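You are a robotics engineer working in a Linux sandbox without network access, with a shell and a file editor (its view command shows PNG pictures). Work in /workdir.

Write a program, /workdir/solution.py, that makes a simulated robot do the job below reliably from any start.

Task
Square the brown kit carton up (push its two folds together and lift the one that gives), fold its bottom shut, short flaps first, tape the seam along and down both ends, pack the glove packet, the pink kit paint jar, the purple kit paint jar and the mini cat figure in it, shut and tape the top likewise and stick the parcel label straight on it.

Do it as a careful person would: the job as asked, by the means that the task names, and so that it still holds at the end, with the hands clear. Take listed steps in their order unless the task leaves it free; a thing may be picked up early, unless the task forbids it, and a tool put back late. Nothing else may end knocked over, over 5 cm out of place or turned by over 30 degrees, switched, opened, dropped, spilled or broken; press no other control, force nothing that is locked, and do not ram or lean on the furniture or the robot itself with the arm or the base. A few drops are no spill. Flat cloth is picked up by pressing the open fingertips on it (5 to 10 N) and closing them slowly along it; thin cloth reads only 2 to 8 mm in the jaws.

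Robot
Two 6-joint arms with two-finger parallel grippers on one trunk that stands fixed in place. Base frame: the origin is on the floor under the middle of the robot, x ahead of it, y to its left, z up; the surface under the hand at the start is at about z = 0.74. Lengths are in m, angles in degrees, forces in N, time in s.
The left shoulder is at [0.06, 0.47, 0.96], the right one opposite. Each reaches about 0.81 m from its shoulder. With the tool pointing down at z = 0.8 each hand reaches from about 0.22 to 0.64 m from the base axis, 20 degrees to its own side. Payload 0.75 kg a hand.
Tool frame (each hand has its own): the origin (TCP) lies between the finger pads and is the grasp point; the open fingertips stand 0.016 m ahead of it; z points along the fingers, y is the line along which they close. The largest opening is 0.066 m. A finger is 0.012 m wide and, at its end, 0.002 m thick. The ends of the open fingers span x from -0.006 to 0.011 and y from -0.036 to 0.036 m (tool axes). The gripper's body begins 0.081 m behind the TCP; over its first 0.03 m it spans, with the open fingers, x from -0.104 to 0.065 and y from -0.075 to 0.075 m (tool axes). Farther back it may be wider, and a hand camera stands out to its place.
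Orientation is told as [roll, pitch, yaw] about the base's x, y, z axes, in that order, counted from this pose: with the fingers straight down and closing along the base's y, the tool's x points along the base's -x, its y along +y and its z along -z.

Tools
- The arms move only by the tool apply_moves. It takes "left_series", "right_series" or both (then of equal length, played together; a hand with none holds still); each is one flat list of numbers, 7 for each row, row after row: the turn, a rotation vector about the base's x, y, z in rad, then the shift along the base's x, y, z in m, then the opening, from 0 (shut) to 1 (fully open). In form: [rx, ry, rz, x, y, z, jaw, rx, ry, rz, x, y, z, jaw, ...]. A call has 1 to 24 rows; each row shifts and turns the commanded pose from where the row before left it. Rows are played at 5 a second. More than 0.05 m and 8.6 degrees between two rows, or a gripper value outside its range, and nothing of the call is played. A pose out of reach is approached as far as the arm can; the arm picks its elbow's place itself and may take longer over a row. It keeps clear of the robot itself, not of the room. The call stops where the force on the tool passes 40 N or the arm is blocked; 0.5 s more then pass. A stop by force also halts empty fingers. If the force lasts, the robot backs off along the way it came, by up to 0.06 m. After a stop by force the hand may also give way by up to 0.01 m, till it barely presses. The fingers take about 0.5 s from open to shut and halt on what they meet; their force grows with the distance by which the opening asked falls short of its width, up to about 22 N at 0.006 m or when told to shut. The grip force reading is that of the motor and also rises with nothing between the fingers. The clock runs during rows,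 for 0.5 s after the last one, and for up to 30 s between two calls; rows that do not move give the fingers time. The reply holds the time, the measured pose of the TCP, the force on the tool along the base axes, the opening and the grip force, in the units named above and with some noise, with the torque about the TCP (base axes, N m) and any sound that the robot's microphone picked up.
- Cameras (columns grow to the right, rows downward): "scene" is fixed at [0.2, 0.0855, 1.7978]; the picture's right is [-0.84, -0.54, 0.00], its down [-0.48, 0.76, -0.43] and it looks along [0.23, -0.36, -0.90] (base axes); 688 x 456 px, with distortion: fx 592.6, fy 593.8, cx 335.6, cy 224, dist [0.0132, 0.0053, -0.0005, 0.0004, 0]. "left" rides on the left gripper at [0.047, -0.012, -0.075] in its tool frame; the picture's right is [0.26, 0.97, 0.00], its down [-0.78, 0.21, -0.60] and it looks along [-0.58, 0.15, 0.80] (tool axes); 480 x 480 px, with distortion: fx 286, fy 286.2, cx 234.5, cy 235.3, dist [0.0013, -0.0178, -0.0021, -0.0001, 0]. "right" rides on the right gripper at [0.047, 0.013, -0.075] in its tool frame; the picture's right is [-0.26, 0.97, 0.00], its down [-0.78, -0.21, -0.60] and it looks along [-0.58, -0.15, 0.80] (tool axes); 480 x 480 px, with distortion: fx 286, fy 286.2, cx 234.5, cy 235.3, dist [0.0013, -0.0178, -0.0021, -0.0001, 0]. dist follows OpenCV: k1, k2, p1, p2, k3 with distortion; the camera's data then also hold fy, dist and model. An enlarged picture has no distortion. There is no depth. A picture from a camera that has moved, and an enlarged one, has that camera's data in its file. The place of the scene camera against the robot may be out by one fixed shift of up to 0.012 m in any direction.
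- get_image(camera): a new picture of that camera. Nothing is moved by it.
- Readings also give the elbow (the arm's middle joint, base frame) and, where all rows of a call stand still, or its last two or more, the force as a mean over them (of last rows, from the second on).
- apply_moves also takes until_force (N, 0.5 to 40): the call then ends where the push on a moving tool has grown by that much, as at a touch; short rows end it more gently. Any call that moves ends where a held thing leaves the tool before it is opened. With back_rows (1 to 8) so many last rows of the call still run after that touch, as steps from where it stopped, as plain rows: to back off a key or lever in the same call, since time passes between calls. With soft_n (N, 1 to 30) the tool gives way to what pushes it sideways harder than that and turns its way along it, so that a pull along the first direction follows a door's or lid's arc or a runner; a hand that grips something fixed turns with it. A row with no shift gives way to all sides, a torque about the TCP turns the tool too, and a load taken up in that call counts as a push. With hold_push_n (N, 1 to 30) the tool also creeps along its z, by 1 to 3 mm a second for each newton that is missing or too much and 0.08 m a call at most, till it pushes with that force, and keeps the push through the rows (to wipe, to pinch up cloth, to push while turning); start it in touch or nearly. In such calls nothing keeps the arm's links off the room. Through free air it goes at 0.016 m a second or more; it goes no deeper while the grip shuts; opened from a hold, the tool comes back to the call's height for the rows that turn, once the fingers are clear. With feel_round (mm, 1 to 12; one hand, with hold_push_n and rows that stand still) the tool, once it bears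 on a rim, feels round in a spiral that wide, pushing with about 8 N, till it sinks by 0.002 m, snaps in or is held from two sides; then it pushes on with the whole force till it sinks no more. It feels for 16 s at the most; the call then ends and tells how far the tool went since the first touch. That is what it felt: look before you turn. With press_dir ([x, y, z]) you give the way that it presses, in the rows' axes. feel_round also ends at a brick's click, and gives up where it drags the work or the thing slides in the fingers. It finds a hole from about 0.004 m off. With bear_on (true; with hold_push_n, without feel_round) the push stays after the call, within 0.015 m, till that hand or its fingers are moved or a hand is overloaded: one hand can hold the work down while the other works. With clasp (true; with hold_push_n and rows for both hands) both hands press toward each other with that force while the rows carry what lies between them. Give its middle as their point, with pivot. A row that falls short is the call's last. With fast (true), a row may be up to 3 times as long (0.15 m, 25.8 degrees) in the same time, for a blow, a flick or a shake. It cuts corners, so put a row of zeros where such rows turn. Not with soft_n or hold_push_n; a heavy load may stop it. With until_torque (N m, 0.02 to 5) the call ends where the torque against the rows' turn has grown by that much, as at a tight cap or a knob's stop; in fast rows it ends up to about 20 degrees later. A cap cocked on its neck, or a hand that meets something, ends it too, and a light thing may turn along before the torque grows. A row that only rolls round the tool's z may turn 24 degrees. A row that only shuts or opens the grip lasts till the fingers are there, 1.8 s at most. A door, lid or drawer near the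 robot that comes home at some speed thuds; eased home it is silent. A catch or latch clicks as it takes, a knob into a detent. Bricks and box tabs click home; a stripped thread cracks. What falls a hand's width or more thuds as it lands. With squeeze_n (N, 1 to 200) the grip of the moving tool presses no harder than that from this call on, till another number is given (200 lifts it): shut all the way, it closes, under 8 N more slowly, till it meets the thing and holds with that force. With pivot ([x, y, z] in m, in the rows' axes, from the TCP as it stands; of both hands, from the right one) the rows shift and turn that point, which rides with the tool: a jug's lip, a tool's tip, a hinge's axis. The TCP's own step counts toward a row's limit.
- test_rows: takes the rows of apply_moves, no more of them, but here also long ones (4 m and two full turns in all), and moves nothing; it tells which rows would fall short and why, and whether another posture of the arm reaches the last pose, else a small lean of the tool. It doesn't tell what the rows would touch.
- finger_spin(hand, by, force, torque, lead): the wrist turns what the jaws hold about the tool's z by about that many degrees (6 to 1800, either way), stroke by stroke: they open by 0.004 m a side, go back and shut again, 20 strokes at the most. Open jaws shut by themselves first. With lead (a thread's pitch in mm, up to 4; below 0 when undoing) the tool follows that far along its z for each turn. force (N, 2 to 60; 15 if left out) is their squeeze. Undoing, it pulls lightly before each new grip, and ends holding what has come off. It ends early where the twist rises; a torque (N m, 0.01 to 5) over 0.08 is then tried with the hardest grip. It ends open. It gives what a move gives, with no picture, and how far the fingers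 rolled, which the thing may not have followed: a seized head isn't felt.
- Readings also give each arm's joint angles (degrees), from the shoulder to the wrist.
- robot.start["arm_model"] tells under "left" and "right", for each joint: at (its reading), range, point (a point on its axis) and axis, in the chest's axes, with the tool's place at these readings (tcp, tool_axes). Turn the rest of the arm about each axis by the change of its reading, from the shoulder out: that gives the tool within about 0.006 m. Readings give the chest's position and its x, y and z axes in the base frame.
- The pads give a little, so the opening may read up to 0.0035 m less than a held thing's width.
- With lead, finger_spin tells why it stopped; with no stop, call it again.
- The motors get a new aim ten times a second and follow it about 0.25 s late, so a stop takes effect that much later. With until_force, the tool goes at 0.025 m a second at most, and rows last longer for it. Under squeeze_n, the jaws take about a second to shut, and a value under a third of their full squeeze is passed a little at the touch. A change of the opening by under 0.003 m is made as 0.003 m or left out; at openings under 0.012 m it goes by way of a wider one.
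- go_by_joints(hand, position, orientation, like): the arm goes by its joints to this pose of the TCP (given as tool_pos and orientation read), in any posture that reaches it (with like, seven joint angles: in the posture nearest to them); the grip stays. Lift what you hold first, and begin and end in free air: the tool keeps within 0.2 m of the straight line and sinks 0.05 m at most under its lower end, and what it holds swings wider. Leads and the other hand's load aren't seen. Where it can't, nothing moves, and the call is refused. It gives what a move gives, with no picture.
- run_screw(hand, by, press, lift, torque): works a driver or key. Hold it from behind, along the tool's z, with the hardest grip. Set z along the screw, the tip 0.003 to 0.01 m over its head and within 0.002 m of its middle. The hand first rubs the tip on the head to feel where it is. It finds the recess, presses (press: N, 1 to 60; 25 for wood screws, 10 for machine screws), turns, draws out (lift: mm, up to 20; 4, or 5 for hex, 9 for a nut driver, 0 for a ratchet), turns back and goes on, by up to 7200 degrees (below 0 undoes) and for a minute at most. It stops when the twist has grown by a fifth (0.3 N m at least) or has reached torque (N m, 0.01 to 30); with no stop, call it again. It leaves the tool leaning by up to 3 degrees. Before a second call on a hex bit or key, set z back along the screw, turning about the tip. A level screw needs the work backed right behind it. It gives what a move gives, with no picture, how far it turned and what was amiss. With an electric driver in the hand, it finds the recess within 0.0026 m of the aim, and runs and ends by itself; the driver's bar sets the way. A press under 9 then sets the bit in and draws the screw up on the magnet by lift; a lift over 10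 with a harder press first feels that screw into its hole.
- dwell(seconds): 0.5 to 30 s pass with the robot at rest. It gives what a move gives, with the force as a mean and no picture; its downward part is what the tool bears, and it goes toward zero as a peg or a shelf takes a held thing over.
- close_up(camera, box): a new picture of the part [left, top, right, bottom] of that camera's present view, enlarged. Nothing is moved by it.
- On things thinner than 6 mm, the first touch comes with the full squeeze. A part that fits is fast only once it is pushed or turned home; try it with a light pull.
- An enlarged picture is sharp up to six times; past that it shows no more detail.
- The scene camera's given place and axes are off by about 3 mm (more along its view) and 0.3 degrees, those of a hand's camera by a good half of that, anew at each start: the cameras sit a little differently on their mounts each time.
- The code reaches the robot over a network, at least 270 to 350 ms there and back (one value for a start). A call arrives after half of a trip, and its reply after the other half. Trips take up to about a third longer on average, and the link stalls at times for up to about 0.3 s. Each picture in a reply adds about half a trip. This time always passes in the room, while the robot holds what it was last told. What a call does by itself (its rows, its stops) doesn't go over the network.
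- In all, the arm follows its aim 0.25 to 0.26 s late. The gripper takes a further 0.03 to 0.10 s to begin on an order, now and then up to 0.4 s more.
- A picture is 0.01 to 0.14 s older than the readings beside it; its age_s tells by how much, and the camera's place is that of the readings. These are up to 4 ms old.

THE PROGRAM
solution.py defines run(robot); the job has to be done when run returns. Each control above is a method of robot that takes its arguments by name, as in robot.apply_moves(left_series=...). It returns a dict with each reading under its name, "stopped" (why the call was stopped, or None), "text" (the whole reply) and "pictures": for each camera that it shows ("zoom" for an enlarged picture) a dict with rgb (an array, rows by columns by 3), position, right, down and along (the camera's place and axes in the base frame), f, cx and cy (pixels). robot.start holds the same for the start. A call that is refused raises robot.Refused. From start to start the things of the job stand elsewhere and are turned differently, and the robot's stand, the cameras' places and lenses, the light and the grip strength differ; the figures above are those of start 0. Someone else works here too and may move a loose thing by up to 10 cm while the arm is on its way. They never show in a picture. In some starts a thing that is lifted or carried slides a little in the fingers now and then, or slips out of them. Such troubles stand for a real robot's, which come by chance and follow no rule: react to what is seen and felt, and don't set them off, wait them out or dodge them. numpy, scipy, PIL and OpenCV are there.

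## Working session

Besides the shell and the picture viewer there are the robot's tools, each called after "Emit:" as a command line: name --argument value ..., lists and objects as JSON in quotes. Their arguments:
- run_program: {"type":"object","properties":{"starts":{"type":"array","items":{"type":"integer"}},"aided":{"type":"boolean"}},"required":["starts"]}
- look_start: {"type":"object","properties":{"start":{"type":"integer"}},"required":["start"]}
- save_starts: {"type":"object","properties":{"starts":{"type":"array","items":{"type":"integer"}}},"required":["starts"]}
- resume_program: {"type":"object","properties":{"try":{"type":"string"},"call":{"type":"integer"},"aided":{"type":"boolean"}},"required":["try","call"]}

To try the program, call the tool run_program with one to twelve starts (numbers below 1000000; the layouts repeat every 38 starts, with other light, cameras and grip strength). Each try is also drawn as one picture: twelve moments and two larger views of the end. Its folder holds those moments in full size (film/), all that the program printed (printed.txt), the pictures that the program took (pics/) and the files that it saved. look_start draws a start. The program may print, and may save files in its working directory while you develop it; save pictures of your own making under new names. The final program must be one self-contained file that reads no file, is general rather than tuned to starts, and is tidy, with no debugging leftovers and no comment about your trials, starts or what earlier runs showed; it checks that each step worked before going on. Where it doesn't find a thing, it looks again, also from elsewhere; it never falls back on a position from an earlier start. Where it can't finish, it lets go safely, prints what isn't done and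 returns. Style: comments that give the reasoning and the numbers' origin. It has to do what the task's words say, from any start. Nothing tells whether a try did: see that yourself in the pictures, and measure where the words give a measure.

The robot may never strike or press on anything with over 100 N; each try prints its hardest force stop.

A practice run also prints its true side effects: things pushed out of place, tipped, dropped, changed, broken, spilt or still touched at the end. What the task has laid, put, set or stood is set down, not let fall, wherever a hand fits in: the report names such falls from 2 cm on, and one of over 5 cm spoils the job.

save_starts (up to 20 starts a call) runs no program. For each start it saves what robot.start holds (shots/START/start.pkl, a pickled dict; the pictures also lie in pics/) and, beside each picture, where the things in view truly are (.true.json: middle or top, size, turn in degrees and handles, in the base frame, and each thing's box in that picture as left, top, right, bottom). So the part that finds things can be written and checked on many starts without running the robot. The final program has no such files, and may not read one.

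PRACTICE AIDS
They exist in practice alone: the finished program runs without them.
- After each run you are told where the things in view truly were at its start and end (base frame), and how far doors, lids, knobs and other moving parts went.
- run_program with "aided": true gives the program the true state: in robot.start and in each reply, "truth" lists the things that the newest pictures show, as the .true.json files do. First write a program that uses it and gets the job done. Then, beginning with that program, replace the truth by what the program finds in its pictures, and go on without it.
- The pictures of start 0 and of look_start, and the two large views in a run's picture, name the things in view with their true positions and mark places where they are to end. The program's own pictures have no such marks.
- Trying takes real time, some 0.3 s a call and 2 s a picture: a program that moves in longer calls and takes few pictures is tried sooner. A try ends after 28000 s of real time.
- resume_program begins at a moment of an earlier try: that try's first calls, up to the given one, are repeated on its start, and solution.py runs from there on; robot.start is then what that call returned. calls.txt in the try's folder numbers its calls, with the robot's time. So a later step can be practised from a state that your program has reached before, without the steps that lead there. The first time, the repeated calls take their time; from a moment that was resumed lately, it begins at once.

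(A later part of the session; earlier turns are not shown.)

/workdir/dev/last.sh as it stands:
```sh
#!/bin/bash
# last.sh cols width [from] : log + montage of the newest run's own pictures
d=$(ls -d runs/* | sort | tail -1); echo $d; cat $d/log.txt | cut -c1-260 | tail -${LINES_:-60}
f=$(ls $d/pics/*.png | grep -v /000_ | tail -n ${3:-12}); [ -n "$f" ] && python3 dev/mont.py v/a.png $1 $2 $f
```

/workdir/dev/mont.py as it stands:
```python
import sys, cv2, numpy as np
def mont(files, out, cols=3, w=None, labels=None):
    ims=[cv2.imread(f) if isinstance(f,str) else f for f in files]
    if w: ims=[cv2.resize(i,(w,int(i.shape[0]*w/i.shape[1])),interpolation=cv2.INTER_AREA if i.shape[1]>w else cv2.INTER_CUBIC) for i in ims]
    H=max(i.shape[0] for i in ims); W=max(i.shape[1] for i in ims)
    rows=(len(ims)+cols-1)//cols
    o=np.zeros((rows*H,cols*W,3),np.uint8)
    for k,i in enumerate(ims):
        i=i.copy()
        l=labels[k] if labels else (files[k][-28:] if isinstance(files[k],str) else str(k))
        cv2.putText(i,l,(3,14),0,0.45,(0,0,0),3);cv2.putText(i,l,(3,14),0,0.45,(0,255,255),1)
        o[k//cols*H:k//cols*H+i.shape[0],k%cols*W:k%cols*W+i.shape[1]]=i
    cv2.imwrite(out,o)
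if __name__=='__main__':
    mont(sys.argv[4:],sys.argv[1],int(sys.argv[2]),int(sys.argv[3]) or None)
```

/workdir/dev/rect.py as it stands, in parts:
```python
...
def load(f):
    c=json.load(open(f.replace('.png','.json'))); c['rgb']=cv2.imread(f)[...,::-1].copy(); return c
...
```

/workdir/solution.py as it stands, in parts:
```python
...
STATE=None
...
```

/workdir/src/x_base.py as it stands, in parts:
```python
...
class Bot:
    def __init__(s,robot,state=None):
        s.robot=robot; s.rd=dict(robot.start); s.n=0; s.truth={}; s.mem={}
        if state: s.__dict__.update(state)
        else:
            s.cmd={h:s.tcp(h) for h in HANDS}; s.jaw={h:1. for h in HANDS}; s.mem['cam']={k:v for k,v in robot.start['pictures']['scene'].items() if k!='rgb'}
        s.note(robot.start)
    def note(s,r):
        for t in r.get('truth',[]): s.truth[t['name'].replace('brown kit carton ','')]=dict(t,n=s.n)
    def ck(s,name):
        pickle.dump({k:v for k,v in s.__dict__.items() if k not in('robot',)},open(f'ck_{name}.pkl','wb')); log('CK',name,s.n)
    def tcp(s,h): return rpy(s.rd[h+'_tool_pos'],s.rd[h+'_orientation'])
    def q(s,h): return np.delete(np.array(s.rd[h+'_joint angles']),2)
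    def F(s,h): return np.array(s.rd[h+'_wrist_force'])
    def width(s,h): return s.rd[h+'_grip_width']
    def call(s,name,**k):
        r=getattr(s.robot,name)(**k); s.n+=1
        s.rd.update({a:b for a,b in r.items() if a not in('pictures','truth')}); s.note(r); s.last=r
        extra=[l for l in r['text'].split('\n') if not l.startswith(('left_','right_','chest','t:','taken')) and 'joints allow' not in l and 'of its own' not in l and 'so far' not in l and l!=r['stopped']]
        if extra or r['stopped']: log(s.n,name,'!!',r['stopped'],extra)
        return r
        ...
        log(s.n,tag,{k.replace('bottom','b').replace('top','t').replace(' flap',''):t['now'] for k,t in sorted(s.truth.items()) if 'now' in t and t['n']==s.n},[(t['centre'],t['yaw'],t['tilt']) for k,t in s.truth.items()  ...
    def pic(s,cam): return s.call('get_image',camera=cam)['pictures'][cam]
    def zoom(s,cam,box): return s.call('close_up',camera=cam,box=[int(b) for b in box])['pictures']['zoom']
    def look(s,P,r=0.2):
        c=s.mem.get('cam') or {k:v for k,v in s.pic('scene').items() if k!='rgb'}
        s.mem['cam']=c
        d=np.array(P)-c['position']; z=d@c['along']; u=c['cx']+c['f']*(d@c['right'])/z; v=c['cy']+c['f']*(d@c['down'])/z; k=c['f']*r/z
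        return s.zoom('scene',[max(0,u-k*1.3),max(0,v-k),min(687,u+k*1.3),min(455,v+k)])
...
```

```bash
cd /workdir && mkdir -p old && cp src/x_base.py old/x_base_v1.py && cat > src/a_geom.py <<'E'
import cv2
import numpy as np
from scipy import ndimage
from scipy.optimize import least_squares
from scipy.spatial.transform import Rotation

# ---------------------------------------------------------------- geometry
# Poses are 4 x 4 matrices in the base frame; lengths are in m and angles in degrees.

X, Y, Z = np.eye(3)
TABLE = 0.74
HANDS = ('left', 'right')
DOWN = np.diag([-1.0, 1.0, -1.0])  # the tool's axes at orientation [0, 0, 0]


def vec(*a):
    return np.array(a, float)


def norm(v):
    return float(np.linalg.norm(v))


def unit(v):
    return np.asarray(v, float) / norm(v)


def cos(a):
    return np.cos(np.radians(a))


def sin(a):
    return np.sin(np.radians(a))


def wrap(a, period=360):
    return (a + period / 2) % period - period / 2


def heading(v):
    return float(np.degrees(np.arctan2(v[1], v[0])))


def rot(axis, angle):
    x, y, z = unit(axis)
    k = np.array([[0, -z, y], [z, 0, -x], [-y, x, 0]])
    return np.eye(3) + sin(angle) * k + (1 - cos(angle)) * k @ k


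def spin(v):
    """The rotation of a rotation vector given in degrees."""
    return rot(v, norm(v)) if norm(v) > 1e-12 else np.eye(3)


def pose(p=(0, 0, 0), R=np.eye(3)):
    T = np.eye(4)
    T[:3, :3], T[:3, 3] = R, p
    return T


def inv(T):
    return pose(-T[:3, :3].T @ T[:3, 3], T[:3, :3].T)


def at(T, p):
    return np.asarray(p, float) @ T[:3, :3].T + T[:3, 3]


def shifted(T, d):
    return pose(T[:3, 3] + d, T[:3, :3])


def turned(T, axis, angle, about=None):
    about = T[:3, 3] if about is None else np.asarray(about, float)
    R = rot(axis, angle)
    return pose(about + R @ (T[:3, 3] - about), R @ T[:3, :3])


def tool(p, z, y):
    """The tool at p with its fingers along z, closing as nearly along y as that allows."""
    z = unit(z)
    y = unit(y - z * (z @ y))
    return pose(p, np.column_stack([np.cross(y, z), y, z]))


def turn_between(A, B):
    """The rotation vector, in rad about the base's axes, that takes pose A to pose B."""
    return Rotation.from_matrix(B[:3, :3] @ A[:3, :3].T).as_rotvec()


def between(A, B, share):
    R = spin(share * np.degrees(turn_between(A, B))) @ A[:3, :3]
    return pose(A[:3, 3] + share * (B[:3, 3] - A[:3, 3]), R)


# ---------------------------------------------------------------- the arms
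# Link lengths and joint ranges are those of robot.start["arm_model"]. Its third joint is
# fixed, which leaves six; the left arm is the mirror image of the right one.

SHOULDER = {'left': vec(0.06, 0.47, 0.96), 'right': vec(0.06, -0.47, 0.96)}
MIRROR = {'left': vec(-1, 1, 1, -1, 1, -1), 'right': np.ones(6)}
UPPER_ARM, FOREARM, HAND = np.hypot(0.3, 0.06), 0.3, 0.2
CRANK = np.degrees(np.arctan2(0.06, 0.3))
LOWEST = vec(-175, -104, 2, -175, -105, -175)
HIGHEST = vec(175, 70, 178, 175, 126, 175)


def links(side, q):
    """The tool's pose, the elbow, the wrist and the six joint axes at the joint angles q."""
    q = q * MIRROR[side]
    waist = rot(Z, q[0])
    elbow = SHOULDER[side] + waist @ rot(Y, q[1] + CRANK)[:, 2] * UPPER_ARM
    fore = waist @ rot(Y, q[1] + q[2])
    wrist = elbow + fore[:, 2] * FOREARM
    rolled = fore @ rot(Z, q[3])
    R = rolled @ rot(Y, q[4]) @ rot(Z, q[5])
    axes = np.array([Z, waist[:, 1], waist[:, 1], fore[:, 2], rolled[:, 1], R[:, 2]])
    return pose(wrist + R[:, 2] * HAND, R), elbow, wrist, axes * MIRROR[side][:, None]


def fk(side, q):
    return links(side, q)[0]


def postures(side, T):
    """The joint angles within range that give the tool pose T: none, one or both wrists."""
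    w = T[:3, 3] - HAND * T[:3, 2] - SHOULDER[side]
    c = (w @ w - UPPER_ARM ** 2 - FOREARM ** 2) / (2 * UPPER_ARM * FOREARM)
    if abs(c) > 1:
        return []
    bend = np.degrees(np.arccos(c))
    lean = heading([w[2], np.hypot(w[0], w[1])]) - heading([UPPER_ARM + FOREARM * c, FOREARM * sin(bend)])
    M = (rot(Z, heading(w)) @ rot(Y, lean + bend)).T @ T[:3, :3]
    a, b, c = heading(M[:, 2]), np.degrees(np.arccos(np.clip(M[2, 2], -1, 1))), heading([-M[2, 0], M[2, 1]])
    both = [vec(heading(w), lean - CRANK, bend + CRANK, *wrist) * MIRROR[side]
            for wrist in ((a, b, c), (wrap(a + 180), -b, wrap(c + 180)))]
    return [q for q in both if (q >= LOWEST).all() and (q <= HIGHEST).all()]


def ik(side, T, near):
    return min(postures(side, T), key=lambda q: np.abs(q - near).sum(), default=None)


E
cat > src/b_motion.py <<'E'
# ---------------------------------------------------------------- moving
# A soft joint rests short of its command by its friction and sags under the arm's weight.
# Both are added to the command beforehand. The figures, in degrees, are fits of commanded
# against read joint angles; the sag's are per metre of lever of the elbow, wrist and TCP.

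FRICTION = vec(0.2, 1.03, 0.48, 0.32, 0.26, 0.27)
SAG = np.array([[0, 0, 0], [1.66, 0.88, 1.53], [0, 1.55, -0.48], [0, 0, 3.25], [0, 0, 0.9], [0, 0, 0]])
OPENING = 0.066


class Trouble(Exception):
    """A step can't go on as planned."""


class Arm:
    def __init__(self, side, reading):
        self.side = side
        self.zero = np.zeros(6)  # true minus read joint angles
        self.base = np.zeros(3)  # true minus nominal place of the shoulder
        self.bias = np.zeros(6)  # tracking error that friction and sag don't explain
        self.way = np.zeros(6)  # the way each joint last moved, -1 to 1
        self.jaw = 1.0
        self.read(reading)
        self.restart()

    def read(self, reading):
        get = lambda name: np.array(reading[self.side + '_' + name], float)
        R = Rotation.from_euler('xyz', get('orientation'), degrees=True).as_matrix() @ DOWN
        self.read_pose = pose(get('tool_pos'), R)
        self.q = np.delete(get('joint angles'), 2)
        self.force = get('wrist_force')
        self.width = float(get('grip_width'))

    def restart(self):
        """After a stop the robot's own aim lies where the tool is."""
        self.sent, self.aim = self.read_pose, self.q

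    def true_pose(self, q):
        return shifted(fk(self.side, q + self.zero), self.base)

    @property
    def tcp(self):
        return self.true_pose(self.q)

    @property
    def goal(self):
        return self.true_pose(self.aim)

    @property
    def lag(self):
        """How far the tool is held off its goal; the joints make about 1 N of each mm."""
        return self.tcp[:3, 3] - self.goal[:3, 3]

    def joints_for(self, T, near=None):
        q = ik(self.side, shifted(T, -self.base), self.aim if near is None else near)
        return None if q is None else q - self.zero

    def sag(self, q):
        T, elbow, wrist, axes = links(self.side, q)
        pivots = np.array([SHOULDER[self.side]] * 2 + [elbow] + [wrist] * 3)
        levers = [-np.cross(axes, p - pivots)[:, 2] for p in (elbow, wrist, T[:3, 3])]
        return (SAG * np.transpose(levers)).sum(1)

    def command(self, q):
        """The pose to ask for so that the joints go on from their last aim to q."""
        self.way = np.clip(self.way + (q - self.aim) / 0.15, -1, 1)
        self.aim = q
        return fk(self.side, q + FRICTION * self.way - self.sag(q) - self.bias)


class Body:
    def __init__(self, robot):
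        self.robot = robot
        self.arms = {side: Arm(side, robot.start) for side in HANDS}
        self.left, self.right = self.arms['left'], self.arms['right']

    def call(self, name, **arguments):
        reply = getattr(self.robot, name)(**arguments)
        if 'left_tool_pos' in reply:
            for arm in self.arms.values():
                arm.read(reply)
        return reply

    def play(self, tracks, jaws=None, rest=0, **options):
        """Plays lists of joint angles, one row each, and tells whether they ran to their end."""
        for side, jaw in (jaws or {}).items():
            self.arms[side].jaw = float(np.clip(jaw / OPENING, 0, 1))
        arms = [self.arms[side] for side in HANDS if side in tracks or side in (jaws or {})]
        count = max([len(track) for track in tracks.values()] + [1])
        rows = []
        for i in range(count):
            poses = [arm.command(tracks[arm.side][i]) if arm.side in tracks else arm.sent for arm in arms]
            steps = [np.r_[turn_between(arm.sent, T), T[:3, 3] - arm.sent[:3, 3]] for arm, T in zip(arms, poses)]
            parts = int(max(max(norm(s[:3]) / 0.148, norm(s[3:]) / 0.049) for s in steps)) + 1
            rows += [[s / parts for s in steps]] * parts
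            for arm, T in zip(arms, poses):
                arm.sent = T
        rows += [[np.zeros(6)] * len(arms)] * rest
        for first in range(0, len(rows), 24):
            series = {arm.side + '_series': [float(a) for row in rows[first:first + 24] for a in (*row[k], arm.jaw)]
                      for k, arm in enumerate(arms)}
            if self.call('apply_moves', **series, **options)['stopped']:
                for arm in arms:
                    arm.restart()
                return False
        return True

    def move(self, paths, speed=0.15, turn=35, **options):
        """Moves the tools in step along straight lines through the poses of their paths."""
        paths = {side: [path] if isinstance(path, np.ndarray) else path for side, path in paths.items()}
        last = {side: self.arms[side].goal for side in paths}
        tracks = {side: [self.arms[side].aim] for side in paths}
        for poses in zip(*paths.values()):
            ends = dict(zip(paths, poses))
            seconds = max(max(norm(T[:3, 3] - last[side][:3, 3]) / speed,
                              np.degrees(norm(turn_between(last[side], T))) / turn) for side, T in ends.items())
            count = max(1, int(np.ceil(5 * seconds - 0.01)))
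            for side, T in ends.items():
                for i in range(count):
                    q = self.arms[side].joints_for(between(last[side], T, (i + 1) / count), tracks[side][-1])
                    if q is None or np.abs(q - tracks[side][-1]).max() > 60:
                        raise Trouble(f'the {side} hand cannot reach {np.round(T[:3, 3], 2)}')
                    tracks[side].append(q)
            last = ends
        return self.play({side: track[1:] for side, track in tracks.items()}, **options)

    def swing(self, goals, **options):
        """Moves by straight lines in joint space, which pass through stretched wrists smoothly."""
        count = 1
        for side, q in goals.items():
            way = [fk(side, p) for p in np.linspace(self.arms[side].aim, q, 9)]
            length = max(norm(B[:3, 3] - A[:3, 3]) / 0.042 for A, B in zip(way, way[1:]))
            turn = max(norm(turn_between(A, B)) / 0.135 for A, B in zip(way, way[1:]))
            count = max(count, int(8 * max(length, turn)) + 1, int(np.abs(q - self.arms[side].aim).max() / 10) + 1)
        tracks = {side: list(np.linspace(self.arms[side].aim, q, count + 1)[1:]) for side, q in goals.items()}
        return self.play(tracks, **options)

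    def settle(self, *sides, within=0.002, tries=3):
        """Takes out what is left of the tracking error. The tools have to be free of contact."""
        for _ in range(tries):
            arms = [self.arms[side] for side in sides]
            arms = [arm for arm in arms if norm(arm.lag) > within or norm(turn_between(arm.tcp, arm.goal)) > 0.02]
            if not arms:
                return
            for arm in arms:
                error = arm.q - arm.aim
                off = np.abs(error) > 0.12
                arm.bias = arm.bias + np.where(off, np.clip(error, -3, 3), 0) * np.where(error * arm.way < 0, 1, 0.7)
                arm.way = np.where(off, -np.sign(error), arm.way)
            self.play({arm.side: [arm.aim] for arm in arms})

    def grip(self, side, width, **options):
        return self.play({}, jaws={side: width}, **options)


E
cat > src/x_dev.py <<'E'
import pickle,warnings,base64
warnings.simplefilter('ignore')
V=vec
def r3(v,n=3): return np.round(np.asarray(v,float),n).tolist() if n else np.round(v).astype(int).tolist()
def log(*a):
    with open('log.txt','a') as f: print(*a,file=f)
def rpy(p,o): return pose(p,Rotation.from_euler('xyz',o,degrees=True).as_matrix()@DOWN)
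class Bot(Body):
    def __init__(s,robot,state=None):
        Body.__init__(s,robot); s.n=0; s.truth={}; s.mem={}; s.shots=[]
        if state:
            for h in HANDS: s.arms[h].__dict__.update(state['arms'][h])
            s.n,s.truth,s.mem=state['n'],state['truth'],state['mem']
        else: s.mem['cam']={k:v for k,v in robot.start['pictures']['scene'].items() if k!='rgb'}
        s.note(robot.start)
    def note(s,r):
        seen=set()
        for t in r.get('truth',[]):
            k=t['name'].replace('brown kit carton ','')
            while k in seen: k+='2'
            seen.add(k); s.truth[k]=dict(t,n=s.n)
    def ck(s,name):
        pickle.dump(dict(arms={h:s.arms[h].__dict__ for h in HANDS},n=s.n,truth=s.truth,mem=s.mem),open(f'ck_{name}.pkl','wb')); log('CK',name,s.n)
    def call(s,name,**k):
        r=Body.call(s,name,**k); s.n+=1; s.note(r); s.last=r
        extra=[l for l in r['text'].split('\n') if not l.startswith(('left_','right_','chest','t:','taken')) and 'joints allow' not in l and 'of its own' not in l and 'so far' not in l and l!=r['stopped']]
        if extra or r['stopped']: log(s.n,name,'!!',r['stopped'],extra)
        for c,p in (r.get('pictures') or {}).items():
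            pickle.dump(dict(pic=p,cam=k.get('camera'),q={h:s.arms[h].q for h in HANDS},w={h:s.arms[h].width for h in HANDS},read={h:s.arms[h].read_pose for h in HANDS},truth=r.get('truth'),tag=getattr(s,'tag','')),open(f'shot_{s.n:03d}.pkl','wb'))
        return r
    def say(s,tag,hands=HANDS):
        for h in hands:
            a=s.arms[h]; log(s.n,tag,h[0],r3(a.tcp[:3,3]),'lag',r3(a.lag*1e3,0),r3(np.degrees(turn_between(a.goal,a.tcp)),0),'F',r3(a.force,0),'w',a.width,'q',r3(a.q,0))
    def angles(s,tag=''):
        log(s.n,tag,' '.join(f"{''.join(w[0] for w in k.split()[:2]) if 'flap' in k else k.split()[0]}={t['now']:.0f}" for k,t in sorted(s.truth.items()) if 'now' in t and t['n']==s.n),[(t['centre'],t['yaw'],t['tilt']) for k,t in s.truth.items() if k=='brown kit carton' and t['n']==s.n])
    def pic(s,cam): return s.call('get_image',camera=cam)['pictures'][cam]
    def zoom(s,cam,box): return s.call('close_up',camera=cam,box=[int(b) for b in box])['pictures']['zoom']
    def look(s,P,r=0.2):
        c=s.mem['cam']; d=np.array(P)-c['position']; z=d@c['along']; u=c['cx']+c['f']*(d@c['right'])/z; v=c['cy']+c['f']*(d@c['down'])/z; k=c['f']*r/z
        return s.zoom('scene',[max(0,u-k*1.3),max(0,v-k),min(687,u+k*1.3),min(455,v+k)])
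    def go(s,h,T,jaw=None,**k): return s.move({h:T},jaws=None if jaw is None else {h:jaw},**k)
    def by(s,h,d,**k): return s.go(h,shifted(s.arms[h].goal,d),**k)
    def jgo(s,jaws=None,**T):
        q={h:s.arms[h].joints_for(t) if t.shape==(4,4) else t for h,t in T.items()}
        for h in q: assert q[h] is not None,(h,T[h])
        return s.swing(q,jaws=jaws)
def view_pose(h,c,target,up):
    sg=1 if h=='right' else -1
    al=unit([-0.58,-0.15*sg,0.80]); ri=unit([-0.26*sg,0.97,0]); ri=unit(ri-al*(al@ri)); dn=np.cross(al,ri)
    a=unit(np.array(target,float)-c); d=unit(np.array(up,float)-a*(a@np.array(up,float))); r=np.cross(d,a)
    R=np.column_stack([r,d,a])@np.column_stack([ri,dn,al]).T
    return pose(np.array(c)-R@V(0.047,0.013*sg,-0.075),R)
def gun_frame(c,yaw):
    R=rot(Z,yaw); return pose(V(c[0],c[1],0.769)+R@V(0.0365,0.009,0),R)
ROLLER=V(0.105,-0.060,0)
def gun_at(roller,s,phi):
    s=unit(s); h=s*cos(phi)+Z*sin(phi); w=np.cross(Z,s)
    R=np.column_stack([-h,np.cross(w,-h),w]); return pose(np.array(roller)-R@ROLLER,R)
E
git mv -k src/x_base.py old/ 2>/dev/null; rm -f src/x_base.py
cat > dev/mk.py <<'E'
"""mk.py exp/file.py [run_dir ckname]: builds solution.py from src/[a-w]*.py + the dev helpers + an experiment"""
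import sys,pickle,base64,glob
src=''.join(open(f).read() for f in sorted(glob.glob('src/[a-w]_*.py')))+open('src/x_dev.py').read()+'\nSTATE=None\n'
if len(sys.argv)>2:
    d=glob.glob(f'runs/{sys.argv[2]}*')[0]
    st=pickle.load(open(f'{d}/ck_{sys.argv[3]}.pkl','rb'))
    src+=f'STATE=pickle.loads(base64.b64decode({base64.b64encode(pickle.dumps(st))!r}))\n'
    print('resume',d,'call',st['n'])
open('solution.py','w').write(src+open(sys.argv[1]).read())
E
cat > dev/lib.py <<'E'
import glob as _g
for _f in sorted(_g.glob('/workdir/src/[a-x]_*.py')): exec(compile(open(_f).read(),_f,'exec'))
np.set_printoptions(precision=3,suppress=True,linewidth=170)
E
cat > dev/dry.py <<'E'
"""dry.py start: runs solution.py against a kinematic stand-in (no physics) to catch code errors and unreachable poses"""
import sys,os,pickle,json,numpy as np
from scipy.spatial.transform import Rotation as Rot
s=int(sys.argv[1]); st=pickle.load(open(f'/workdir/shots/{s}/start.pkl','rb'))
T={}
for c in ('scene','left','right'):
    for t in json.load(open(f'/workdir/shots/{s}/pics/000_{c}.true.json'))['things']: T[t['name']+str(t.get('centre'))]=t
st['truth']=list(T.values())
K=G={}; exec(compile(open('/workdir/solution.py').read(),'solution.py','exec'),G)
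K['FRICTION'][:]=0; K['SAG'][:]=0
class Robot:
    class Refused(Exception): pass
    def __init__(s):
        s.start=st; s.rd=dict(st); s.n=0; s.bad=0; s.rows=0
        s.cmd={h:K['rpy'](s.rd[h+'_tool_pos'],s.rd[h+'_orientation']) for h in ('left','right')}
        if G.get('STATE'):
            for h,a in G['STATE']['arms'].items(): s.rd[h+'_joint angles']=np.insert(a['q'],2,0); s.put(h,a['sent'])
    def put(s,h,T):
        q0=np.delete(s.rd[h+'_joint angles'],2); q=K['ik'](h,T,q0); s.cmd[h]=T
        if q is None or np.abs(q-q0).max()>25 or abs(q[4])<10:
            s.bad+=1
            if s.bad<12: print('call',s.n,h,'BAD',K['r3'](T[:3,3]),'from',K['r3'](q0,0),'to',None if q is None else K['r3'](q,0))
        if q is not None: s.rd[h+'_joint angles']=list(np.insert(q,2,0))
        s.rd[h+'_tool_pos']=list(T[:3,3]); s.rd[h+'_orientation']=Rot.from_matrix(T[:3,:3]@K['DOWN'].T).as_euler('xyz',degrees=True)
    def reply(s): s.n+=1; return dict(s.rd,text='',stopped=None,pictures=dict(st['pictures'],zoom=st['pictures']['scene']),truth=st['truth'])
    def apply_moves(s,left_series=None,right_series=None,**k):
        s.rows+=len(left_series or right_series)//7
        for h,r in (('left',left_series),('right',right_series)):
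            for row in np.reshape(r or [],(-1,7)):
                assert np.linalg.norm(row[:3])<=np.radians(8.6) and np.linalg.norm(row[3:6])<=0.05
                s.put(h,K['pose'](s.cmd[h][:3,3]+row[3:6],Rot.from_rotvec(row[:3]).as_matrix()@s.cmd[h][:3,:3])); s.rd[h+'_grip_width']=row[6]*0.066
        return dict(s.reply(),pictures={})
    def __getattr__(s,n): return lambda **k:s.reply()
os.makedirs('/tmp/dry',exist_ok=True); os.chdir('/tmp/dry'); open('log.txt','w').close()
r=Robot(); G['run'](r); print('dry ok',r.n,'calls',r.rows,'rows',r.bad,'bad')
E
cat > exp/e8.py <<'E'
def run(robot):
    b=Bot(robot,STATE)
    yaw=-90; e=rot(Z,yaw)@X; t=np.cross(Z,e); O=V(0.474,-0.105,TABLE)-0.11*e; C=O+0.185*e
    park={'left':rpy([0.2,0.5,1.1],[0,0,0]),'right':rpy([0.2,-0.5,1.1],[0,0,0])}
    b.jgo(**park); b.say('park'); b.pic('scene'); b.look(C,0.25)
    for h in HANDS:
        sg=1 if h=='right' else -1
        for d,up in (((0,0,0.36),X),((0,-0.2*sg,0.3),sg*Y),((-0.2,0,0.3),X),((0.05,-0.1*sg,0.34),-sg*Y+X),((-0.15,-0.15*sg,0.25),X+sg*Y),((0.08,-0.2*sg,0.3),sg*Y-0.5*X)):
            T=view_pose(h,C+V(*d)-sg*Y*0.03,C,up)
            if b.arms[h].joints_for(T) is None: log('skip',h,d); continue
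            b.jgo(**{h:T}); b.say('view',[h]); b.pic(h)
        b.jgo(**{h:park[h]})
    b.ck('cal')
    def P(a,z,c=0): return O+a*e+z*Z+c*t
    def hand(tip,sg,tilt):
        z=-Z*cos(tilt)+sg*e*sin(tilt); T=tool(tip,z,sg*t)
        return shifted(T,-T[:3,:3]@V(0.008,0,0.016))
    L=hand(P(-0.03,0.0),1,35); R=hand(P(0.40,0.0),-1,17)
    b.jgo(left=shifted(L,0.1*Z),right=shifted(R,0.1*Z)); b.say('over')
    b.move({'left':shifted(L,0.02*Z),'right':shifted(R,0.02*Z)}); b.say('near'); b.settle(*HANDS); b.say('settled')
    for d in (0.01,0.005,0,-0.005,-0.01):
        b.move({'left':shifted(L,d*Z),'right':shifted(R,d*Z)}); b.say(f'z{d}')
    b.ck('down')
E
python3 dev/mk.py exp/e8.py && python3 dev/dry.py 35; cat /tmp/dry/log.txt | grep skip
```

```text
dry ok 24 calls 167 rows 0 bad
skip left (0, 0, 0.36)
skip left (0, 0.2, 0.3)
skip left (-0.2, 0, 0.3)
skip left (0.05, 0.1, 0.34)
skip left (0.08, 0.2, 0.3)
skip right (0, 0, 0.36)
```

```bash
cd /workdir && python3 - <<'E'
s=open('exp/e8.py').read()
s=s.replace("""for d,up in (((0,0,0.36),X),((0,-0.2*sg,0.3),sg*Y),((-0.2,0,0.3),X),((0.05,-0.1*sg,0.34),-sg*Y+X),((-0.15,-0.15*sg,0.25),X+sg*Y),((0.08,-0.2*sg,0.3),sg*Y-0.5*X)):
            T=view_pose(h,C+V(*d)-sg*Y*0.03,C,up)""","""for d,up in {'left':(((.35,.1,1.05),-Y),((.5,.12,1.0),-Y-X),((.25,.03,1.0),X),((.4,0.0,0.98),X-Y),((.3,.2,1.1),-Y),((.45,.05,1.05),X)),
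              'right':(((.42,-.22,1.06),X),((.47,-.41,1.04),Y),((.27,-.2,1.04),X),((.52,-.31,1.08),X-Y),((.32,-.36,0.99),X+Y),((.55,-.41,1.04),Y-.5*X))}[h]:
            T=view_pose(h,V(*d),C,up)""")
open('exp/e8.py','w').write(s)
E
python3 dev/mk.py exp/e8.py && python3 dev/dry.py 35; cat /tmp/dry/log.txt | cut -c1-150
```

```text
dry ok 32 calls 211 rows 0 bad
1 apply_moves !! None ['']
1 park l [0.2, 0.5, 1.1] lag [0, 0, 0] [0, 0, 0] F [1, 0, 0] w 0.066 q [-12, -40, 116, 0, 104, -12]
1 park r [0.2, -0.5, 1.1] lag [0, 0, 0] [0, 0, 0] F [0, 0, 0] w 0.066 q [-12, -40, 116, 0, 104, -12]
2 get_image !! None ['']
3 close_up !! None ['']
4 apply_moves !! None ['']
4 view l [0.378, 0.047, 0.983] lag [0, 0, 0] [0, 0, 0] F [1, 0, 0] w 0.066 q [59, 25, 73, -18, 69, -41]
5 get_image !! None ['']
6 apply_moves !! None ['']
6 view l [0.5, 0.054, 0.939] lag [0, 0, 0] [0, 0, 0] F [1, 0, 0] w 0.066 q [44, 29, 79, -1, 35, -105]
7 get_image !! None ['']
8 apply_moves !! None ['']
8 view l [0.295, -0.018, 0.939] lag [0, 0, 0] [0, 0, 0] F [1, 0, 0] w 0.066 q [56, 21, 93, 38, 40, 16]
9 get_image !! None ['']
skip left (0.4, 0.0, 0.98)
10 apply_moves !! None ['']
10 view l [0.331, 0.143, 1.038] lag [0, 0, 0] [0, 0, 0] F [1, 0, 0] w 0.066 q [59, 0, 99, -21, 63, -41]
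11 get_image !! None ['']
skip left (0.45, 0.05, 1.05)
12 apply_moves !! None ['']
13 apply_moves !! None ['']
13 view r [0.429, -0.21, 0.972] lag [0, 0, 0] [0, 0, 0] F [0, 0, 0] w 0.066 q [27, 35, 60, 19, 107, 13]
14 get_image !! None ['']
15 apply_moves !! None ['']
15 view r [0.472, -0.36, 0.966] lag [0, 0, 0] [0, 0, 0] F [0, 0, 0] w 0.066 q [15, 14, 90, 0, 75, -90]
16 get_image !! None ['']
17 apply_moves !! None ['']
17 view r [0.315, -0.196, 0.963] lag [0, 0, 0] [0, 0, 0] F [0, 0, 0] w 0.066 q [45, 5, 103, 5, 72, 28]
18 get_image !! None ['']
19 apply_moves !! None ['']
19 view r [0.504, -0.275, 0.999] lag [0, 0, 0] [0, 0, 0] F [0, 0, 0] w 0.066 q [7, 45, 50, 51, 114, 41]
20 get_image !! None ['']
21 apply_moves !! None ['']
21 view r [0.357, -0.317, 0.921] lag [0, 0, 0] [0, 0, 0] F [0, 0, 0] w 0.066 q [24, -1, 119, 7, 57, -40]
22 get_image !! None ['']
23 apply_moves !! None ['']
23 view r [0.536, -0.36, 0.967] lag [0, 0, 0] [0, 0, 0] F [0, 0, 0] w 0.066 q [12, 23, 77, 3, 74, -121]
24 get_image !! None ['']
25 apply_moves !! None ['']
CK cal 25
26 apply_moves !! None ['']
26 over l [0.474, 0.038, 0.858] lag [0, 0, 0] [0, 0, 0] F [1, 0, 0] w 0.066 q [37, 42, 71, 37, 50, -73]
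26 over r [0.474, -0.392, 0.858] lag [0, 0, 0] [0, 0, 0] F [0, 0, 0] w 0.066 q [3, 22, 103, 20, 57, -99]
27 apply_moves !! None ['']
27 near l [0.474, 0.038, 0.778] lag [0, 0, 0] [0, 0, 0] F [1, 0, 0] w 0.066 q [37, 51, 72, 42, 42, -81]
27 near r [0.474, -0.392, 0.778] lag [0, 0, 0] [0, 0, 0] F [0, 0, 0] w 0.066 q [3, 31, 105, 24, 46, -105]
27 settled l [0.474, 0.038, 0.778] lag [0, 0, 0] [0, 0, 0] F [1, 0, 0] w 0.066 q [37, 51, 72, 42, 42, -81]
27 settled r [0.474, -0.392, 0.778] lag [0, 0, 0] [0, 0, 0] F [0, 0, 0] w 0.066 q [3, 31, 105, 24, 46, -105]
28 apply_moves !! None ['']
28 z0.01 l [0.474, 0.038, 0.768] lag [0, 0, 0] [0, 0, 0] F [1, 0, 0] w 0.066 q [37, 52, 72, 43, 42, -82]
28 z0.01 r [0.474, -0.392, 0.768] lag [0, 0, 0] [0, 0, 0] F [0, 0, 0] w 0.066 q [3, 33, 105, 25, 44, -105]
29 apply_moves !! None ['']
29 z0.005 l [0.474, 0.038, 0.763] lag [0, 0, 0] [0, 0, 0] F [1, 0, 0] w 0.066 q [37, 52, 72, 44, 41, -82]
29 z0.005 r [0.474, -0.392, 0.763] lag [0, 0, 0] [0, 0, 0] F [0, 0, 0] w 0.066 q [3, 33, 105, 25, 44, -106]
30 apply_moves !! None ['']
30 z0 l [0.474, 0.038, 0.758] lag [0, 0, 0] [0, 0, 0] F [1, 0, 0] w 0.066 q [37, 53, 72, 44, 41, -83]
30 z0 r [0.474, -0.392, 0.758] lag [0, 0, 0] [0, 0, 0] F [0, 0, 0] w 0.066 q [3, 34, 105, 25, 43, -106]
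31 apply_moves !! None ['']
31 z-0.005 l [0.474, 0.038, 0.753] lag [0, 0, 0] [0, 0, 0] F [1, 0, 0] w 0.066 q [37, 54, 72, 44, 41, -83]
31 z-0.005 r [0.474, -0.392, 0.753] lag [0, 0, 0] [0, 0, 0] F [0, 0, 0] w 0.066 q [3, 35, 105, 26, 42, -107]
32 apply_moves !! None ['']
32 z-0.01 l [0.474, 0.038, 0.748] lag [0, 0, 0] [0, 0, 0] F [1, 0, 0] w 0.066 q [37, 54, 72, 45, 40, -84]
32 z-0.01 r [0.474, -0.392, 0.748] lag [0, 0, 0] [0, 0, 0] F [0, 0, 0] w 0.066 q [3, 35, 105, 26, 42, -107]
CK down 32
```

Emit:
run_program --starts '[35]' --aided true

```text
start 35: the program ran to its end; ended at 68 s after 33 calls; force stops 0; side effects: none; picture: runs/015_start35/film.png
truly, at the start (base frame, m): brown kit carton middle [0.474, -0.105, 0.742], turned -90.0 degrees; glove packet middle [0.44, 0.348, 0.753], turned 91.0 degrees; brown kit carton inside top [0.429, -0.105, 0.818], turned -90.0 degrees; kit paint jar middle [0.566, 0.042, 0.765], turned 7.0 degrees; kit paint jar middle [0.497, 0.235, 0.765], turned 35.0 degrees; mini cat figure middle [0.352, 0.304, 0.778], turned -99.0 degrees; parcel label middle [0.594, 0.195, 0.815], turned -90.0 degrees; brown kit carton left bottom flap middle [0.389, -0.07, 0.748], turned to 0.0 degrees (shut 90.0, open 0.0); brown kit carton front bottom flap middle [0.385, -0.105, 0.742], turned to 0.0 degrees (shut 90.0, open 0.0); label feeder middle [0.62, 0.195, 0.777], turned -90.0 degrees; brown kit carton back bottom flap middle [0.385, -0.255, 0.751], turned to 0.0 degrees (shut 90.0, open 0.0); brown kit carton left wall middle [0.474, -0.07, 0.748], turned to 2.0 degrees (shut 90.0, open 0.0); brown kit carton back wall middle [0.474, -0.255, 0.751], turned to 178.0 degrees (shut 90.0, open 0.0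); brown kit carton left top flap middle [0.559, -0.07, 0.748], turned to 0.0 degrees (shut 90.0, open 0.0)
truly, at the end (base frame, m): brown kit carton middle [0.474, -0.105, 0.742], turned -90.0 degrees; glove packet middle [0.44, 0.348, 0.753], turned 91.0 degrees; brown kit carton inside top [0.429, -0.105, 0.818], turned -90.0 degrees; kit paint jar middle [0.566, 0.042, 0.765], turned 7.0 degrees; kit paint jar middle [0.497, 0.235, 0.765], turned 35.0 degrees; mini cat figure middle [0.352, 0.304, 0.778], turned -99.0 degrees; parcel label middle [0.594, 0.195, 0.815], turned -90.0 degrees; brown kit carton left wall middle [0.474, -0.07, 0.748], turned to 2.0 degrees (shut 90.0, open 0.0); brown kit carton right wall middle [0.474, -0.29, 0.744], turned to 2.0 degrees (shut 90.0, open 0.0); red tape gun middle [0.488, -0.526, 0.769], turned 10.0 degrees; brown kit carton left bottom flap middle [0.389, -0.07, 0.748], turned to 0.0 degrees (shut 90.0, open 0.0); brown kit carton left top flap middle [0.559, -0.07, 0.748], turned to 0.0 degrees (shut 90.0, open 0.0); brown kit carton right top flap middle [0.559, -0.29, 0.744], turned to -0.0 degrees (shut 90.0, open 0.0); brown kit carton back wall middle [0.474, -0.255, 0.751], turned to 178.0 degrees (shut 90.0, open 0.0); brown kit carton front bottom flap middle [0.385, -0.105, 0.742], turned to 0.0 degrees (shut 90.0, open 0.0); brown kit carton back top flap middle [0.563, -0.255, 0.751], turned to 0.0 degrees (shut 90.0, open 0.0)
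truly, parts that move: brown kit carton left bottom flap turns from 90 (shut) to 0 (open) degrees: 0 at the start, 0 to 0 on the way, 0 at the end; brown kit carton front bottom flap turns from 90 (shut) to 0 (open) degrees: 0 at the start, 0 to 0 on the way, 0 at the end; brown kit carton back bottom flap turns from 90 (shut) to 0 (open) degrees: 0 at the start, 0 to 0 on the way, 0 at the end; brown kit carton left wall turns from 90 (shut) to 0 (open) degrees: 2 at the start, 2 to 2 on the way, 2 at the end; brown kit carton back wall turns from 90 (shut) to 0 (open) degrees: 178 at the start, 178 to 178 on the way, 178 at the end; brown kit carton left top flap turns from 90 (shut) to 0 (open) degrees: 0 at the start, 0 to 0 on the way, 0 at the end; brown kit carton front top flap turns from 90 (shut) to 0 (open) degrees: 0 at the start, 0 to 0 on the way, 0 at the end; brown kit carton back top flap turns from 90 (shut) to 0 (open) degrees: 0 at the start, 0 to 0 on the way, 0 at the end
```

```bash
cd /workdir && dev/last.sh 4 380 12
```

```text
runs/015_start35
1 park l [0.201, 0.501, 1.108] lag [1, 1, 8] [-1, -1, 0] F [6, 0, 5] w 0.0659 q [-14, -40, 115, 1, 105, -14]
1 park r [0.2, -0.501, 1.107] lag [0, -1, 7] [1, -1, 0] F [5, 0, 3] w 0.0659 q [-14, -40, 115, 1, 105, -14]
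4 view l [0.376, 0.047, 0.992] lag [-2, 0, 9] [-1, 1, 0] F [-6, 10, -3] w 0.0659 q [59, 24, 72, -17, 70, -42]
6 view l [0.499, 0.054, 0.949] lag [-1, 0, 9] [0, 1, 0] F [0, 0, 3] w 0.0659 q [44, 29, 77, 0, 38, -106]
8 view l [0.294, -0.018, 0.946] lag [-1, 0, 7] [-1, 0, 0] F [7, -9, -2] w 0.0659 q [56, 20, 93, 38, 40, 17]
skip left (0.4, 0.0, 0.98)
10 view l [0.329, 0.144, 1.045] lag [-1, 1, 6] [0, 1, 0] F [5, -7, 1] w 0.0659 q [58, -1, 98, -19, 64, -43]
skip left (0.45, 0.05, 1.05)
13 view r [0.427, -0.212, 0.983] lag [-2, -2, 12] [1, 0, -1] F [-10, -5, -2] w 0.0659 q [27, 33, 61, 20, 106, 13]
15 view r [0.471, -0.362, 0.973] lag [0, -2, 7] [0, 1, 0] F [10, 3, 1] w 0.0659 q [14, 14, 88, 1, 78, -90]
17 view r [0.314, -0.198, 0.97] lag [-1, -2, 7] [1, 0, 0] F [7, 5, 0] w 0.0659 q [44, 4, 103, 6, 72, 28]
19 view r [0.503, -0.275, 1.012] lag [-1, 0, 12] [0, -1, -1] F [-14, -2, -2] w 0.0659 q [6, 42, 51, 51, 113, 41]
21 view r [0.357, -0.319, 0.929] lag [-1, -2, 8] [1, 1, 0] F [8, 2, -1] w 0.0659 q [22, -2, 119, 9, 59, -41]
23 view r [0.536, -0.365, 0.977] lag [0, -4, 10] [-1, 1, 0] F [-9, -1, -3] w 0.0659 q [11, 23, 74, 3, 78, -121]
CK cal 25
26 over l [0.473, 0.037, 0.868] lag [-1, 0, 11] [-1, 0, 0] F [-9, 7, 2] w 0.0659 q [37, 42, 71, 38, 51, -73]
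26 over r [0.475, -0.392, 0.87] lag [1, 0, 12] [1, 1, 0] F [-7, -1, 2] w 0.0659 q [2, 21, 101, 21, 60, -99]
27 near l [0.471, 0.035, 0.787] lag [-3, -3, 9] [-1, 1, 0] F [-6, 4, 4] w 0.0659 q [38, 50, 72, 43, 44, -81]
27 near r [0.474, -0.392, 0.788] lag [0, 0, 10] [1, 1, 0] F [0, 0, 4] w 0.0659 q [2, 30, 104, 24, 48, -104]
28 settled l [0.473, 0.037, 0.778] lag [-1, 0, 0] [0, 0, 0] F [-4, 2, 4] w 0.0659 q [38, 51, 72, 43, 43, -81]
28 settled r [0.473, -0.393, 0.777] lag [-1, -1, -1] [0, 0, 0] F [2, 0, 4] w 0.0659 q [3, 31, 105, 24, 46, -105]
29 z0.01 l [0.474, 0.036, 0.771] lag [0, -2, 4] [-1, 0, 0] F [-6, 3, 4] w 0.0659 q [38, 51, 72, 44, 42, -83]
29 z0.01 r [0.472, -0.393, 0.767] lag [-2, -1, 0] [0, 0, 0] F [1, -1, 4] w 0.0659 q [3, 32, 105, 25, 44, -106]
30 z0.005 l [0.474, 0.037, 0.767] lag [0, -1, 4] [-1, 0, 0] F [-10, 9, 6] w 0.0658 q [37, 52, 72, 44, 42, -83]
30 z0.005 r [0.472, -0.393, 0.761] lag [-2, -1, -1] [0, 0, 0] F [-1, 0, 4] w 0.0659 q [3, 33, 105, 25, 44, -106]
31 z0 l [0.477, 0.035, 0.767] lag [3, -2, 10] [-1, -1, 0] F [-13, 11, 11] w 0.0652 q [37, 52, 72, 44, 42, -84]
31 z0 r [0.471, -0.393, 0.756] lag [-3, -1, -1] [0, 1, 0] F [-4, -1, 3] w 0.0659 q [3, 34, 105, 25, 43, -106]
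32 z-0.005 l [0.479, 0.035, 0.767] lag [5, -3, 14] [-1, -1, 0] F [-13, 12, 16] w 0.0648 q [37, 52, 72, 45, 41, -83]
32 z-0.005 r [0.471, -0.393, 0.755] lag [-3, -1, 2] [0, 0, 0] F [-10, -3, 12] w 0.0652 q [3, 34, 105, 25, 43, -106]
33 z-0.01 l [0.479, 0.035, 0.766] lag [5, -3, 19] [-1, -1, 0] F [-17, 16, 21] w 0.0643 q [37, 52, 72, 45, 41, -84]
33 z-0.01 r [0.472, -0.393, 0.755] lag [-2, -1, 7] [0, 0, 0] F [-15, -3, 20] w 0.0643 q [2, 34, 105, 26, 43, -107]
CK down 33
```

View /workdir/v/a.png

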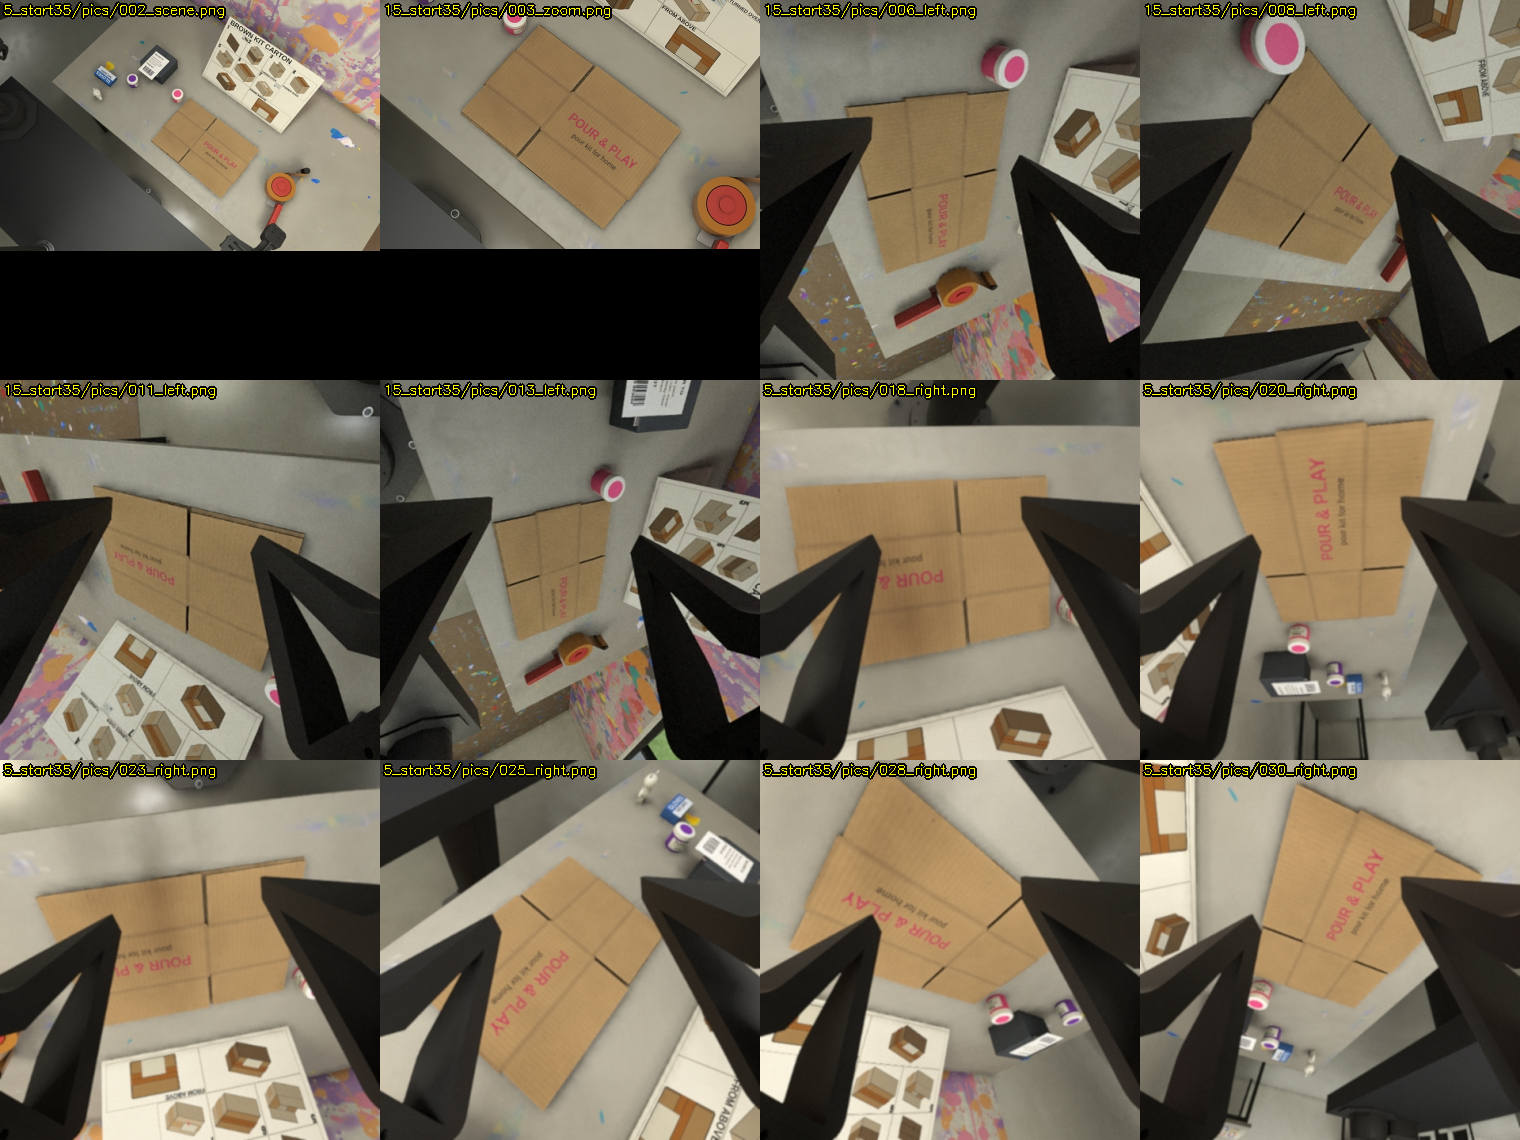

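```bash
cd /workdir && cat > exp/e9.py <<'E'
def run(robot):
    b=Bot(robot,STATE)
    yaw=-90; e=rot(Z,yaw)@X; t=np.cross(Z,e); O=V(0.474,-0.105,TABLE)-0.11*e; C=O+0.185*e
    def P(a,z,c=0): return O+a*e+z*Z+c*t
    b.move({'left':shifted(b.left.goal,Z*0.014),'right':shifted(b.right.goal,Z*0.007)}); b.say('light')
    for i in range(5):
        b.move({'left':shifted(b.left.goal,e*0.006),'right':shifted(b.right.goal,-e*0.007)},speed=0.03); b.say('push'); b.angles()
    b.pic('right'); b.pic('left'); b.ck('pushed')
    R0=b.right.goal
    for a in (6,12,20,30,45,60,75,90):
        b.go('right',shifted(R0,0.15*(e*(cos(a)-1)+Z*sin(a))),speed=0.05); b.say(f'a{a}'); b.angles()
        if a in (20,60,90): b.look(P(0.18,0.05),0.2); b.ck(f'a{a}')
E
python3 dev/mk.py exp/e9.py 015 down && python3 dev/dry.py 35
```

```text
resume runs/015_start35 call 33
dry ok 19 calls 37 rows 0 bad
```

Emit:
resume_program --try "runs/015_start35" --call 33 --aided true

```text
start 35: the program ran to its end; ended at 94 s after 19 calls; force stops 0; side effects: kit carton right is still touched; kit carton left is still touched; picture: runs/016_start35/film.png
truly, at the start (base frame, m): brown kit carton middle [0.474, -0.105, 0.742], turned -90.0 degrees; glove packet middle [0.44, 0.348, 0.753], turned 91.0 degrees; brown kit carton inside top [0.429, -0.105, 0.818], turned -90.0 degrees; kit paint jar middle [0.566, 0.042, 0.765], turned 7.0 degrees; kit paint jar middle [0.497, 0.235, 0.765], turned 35.0 degrees; mini cat figure middle [0.352, 0.304, 0.778], turned -99.0 degrees; parcel label middle [0.594, 0.195, 0.815], turned -90.0 degrees; brown kit carton left bottom flap middle [0.389, -0.07, 0.748], turned to 0.0 degrees (shut 90.0, open 0.0); brown kit carton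 front bottom flap middle [0.385, -0.105, 0.742], turned to 0.0 degrees (shut 90.0, open 0.0); label feeder middle [0.62, 0.195, 0.777], turned -90.0 degrees; brown kit carton back bottom flap middle [0.385, -0.255, 0.751], turned to 0.0 degrees (shut 90.0, open 0.0); brown kit carton left wall middle [0.474, -0.07, 0.748], turned to 2.0 degrees (shut 90.0, open 0.0); brown kit carton back wall middle [0.474, -0.255, 0.751], turned to 178.0 degrees (shut 90.0, open 0.0); brown kit carton left top flap middle [0.559, -0.07, 0.748], turned to 0.0 degrees (shut 90.0, open 0.0)
truly, at the end (base frame, m): brown kit carton middle [0.508, -0.062, 0.788], turned -90.0 degrees; glove packet middle [0.44, 0.348, 0.753], turned 91.0 degrees; brown kit carton inside top [0.463, -0.03, 0.858], turned -90.0 degrees; kit paint jar middle [0.582, 0.061, 0.765], turned 7.0 degrees; kit paint jar middle [0.497, 0.235, 0.765], turned 35.0 degrees; mini cat figure middle [0.352, 0.304, 0.778], turned -99.0 degrees; parcel label middle [0.594, 0.195, 0.815], turned -90.0 degrees; brown kit carton left wall middle [0.508, -0.028, 0.779], turned to 2.0 degrees (shut 90.0, open 0.0); brown kit carton right wall middle [0.508, -0.229, 0.869], turned to 2.0 degrees (shut 90.0, open 0.0); brown kit carton left bottom flap middle [0.423, -0.028, 0.779], turned to 0.0 degrees (shut 90.0, open 0.0); brown kit carton left top flap middle [0.593, -0.027, 0.779], turned to 0.0 degrees (shut 90.0, open 0.0); brown kit carton right top flap middle [0.593, -0.228, 0.869], turned to -0.0 degrees (shut 90.0, open 0.0); brown kit carton back wall middle [0.508, -0.194, 0.86], turned to 178.0 degrees (shut 90.0, open 0.0); brown kit carton right bottom flap middle [0.423, -0.229, 0.869], turned to -0.0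 degrees (shut 90.0, open 0.0); brown kit carton front bottom flap middle [0.419, -0.063, 0.788], turned to 0.0 degrees (shut 90.0, open 0.0); brown kit carton front top flap middle [0.597, -0.062, 0.788], turned to 0.0 degrees (shut 90.0, open 0.0)
truly, parts that move: brown kit carton left bottom flap turns from 90 (shut) to 0 (open) degrees: 0 at the start, 0 to 0 on the way, 0 at the end; brown kit carton front bottom flap turns from 90 (shut) to 0 (open) degrees: 0 at the start, 0 to 0 on the way, 0 at the end; brown kit carton back bottom flap turns from 90 (shut) to 0 (open) degrees: 0 at the start, 0 to 0 on the way, 0 at the end; brown kit carton left wall turns from 90 (shut) to 0 (open) degrees: 2 at the start, 2 to 2.1 on the way, 2 at the end; brown kit carton back wall turns from 90 (shut) to 0 (open) degrees: 178 at the start, 178 to 178 on the way, 178 at the end; brown kit carton left top flap turns from 90 (shut) to 0 (open) degrees: 0 at the start, 0 to 0 on the way, 0 at the end; brown kit carton front top flap turns from 90 (shut) to 0 (open) degrees: 0 at the start, 0 to 0 on the way, 0 at the end; brown kit carton back top flap turns from 90 (shut) to 0 (open) degrees: 0 at the start, 0 to 0 on the way, 0 at the end
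```

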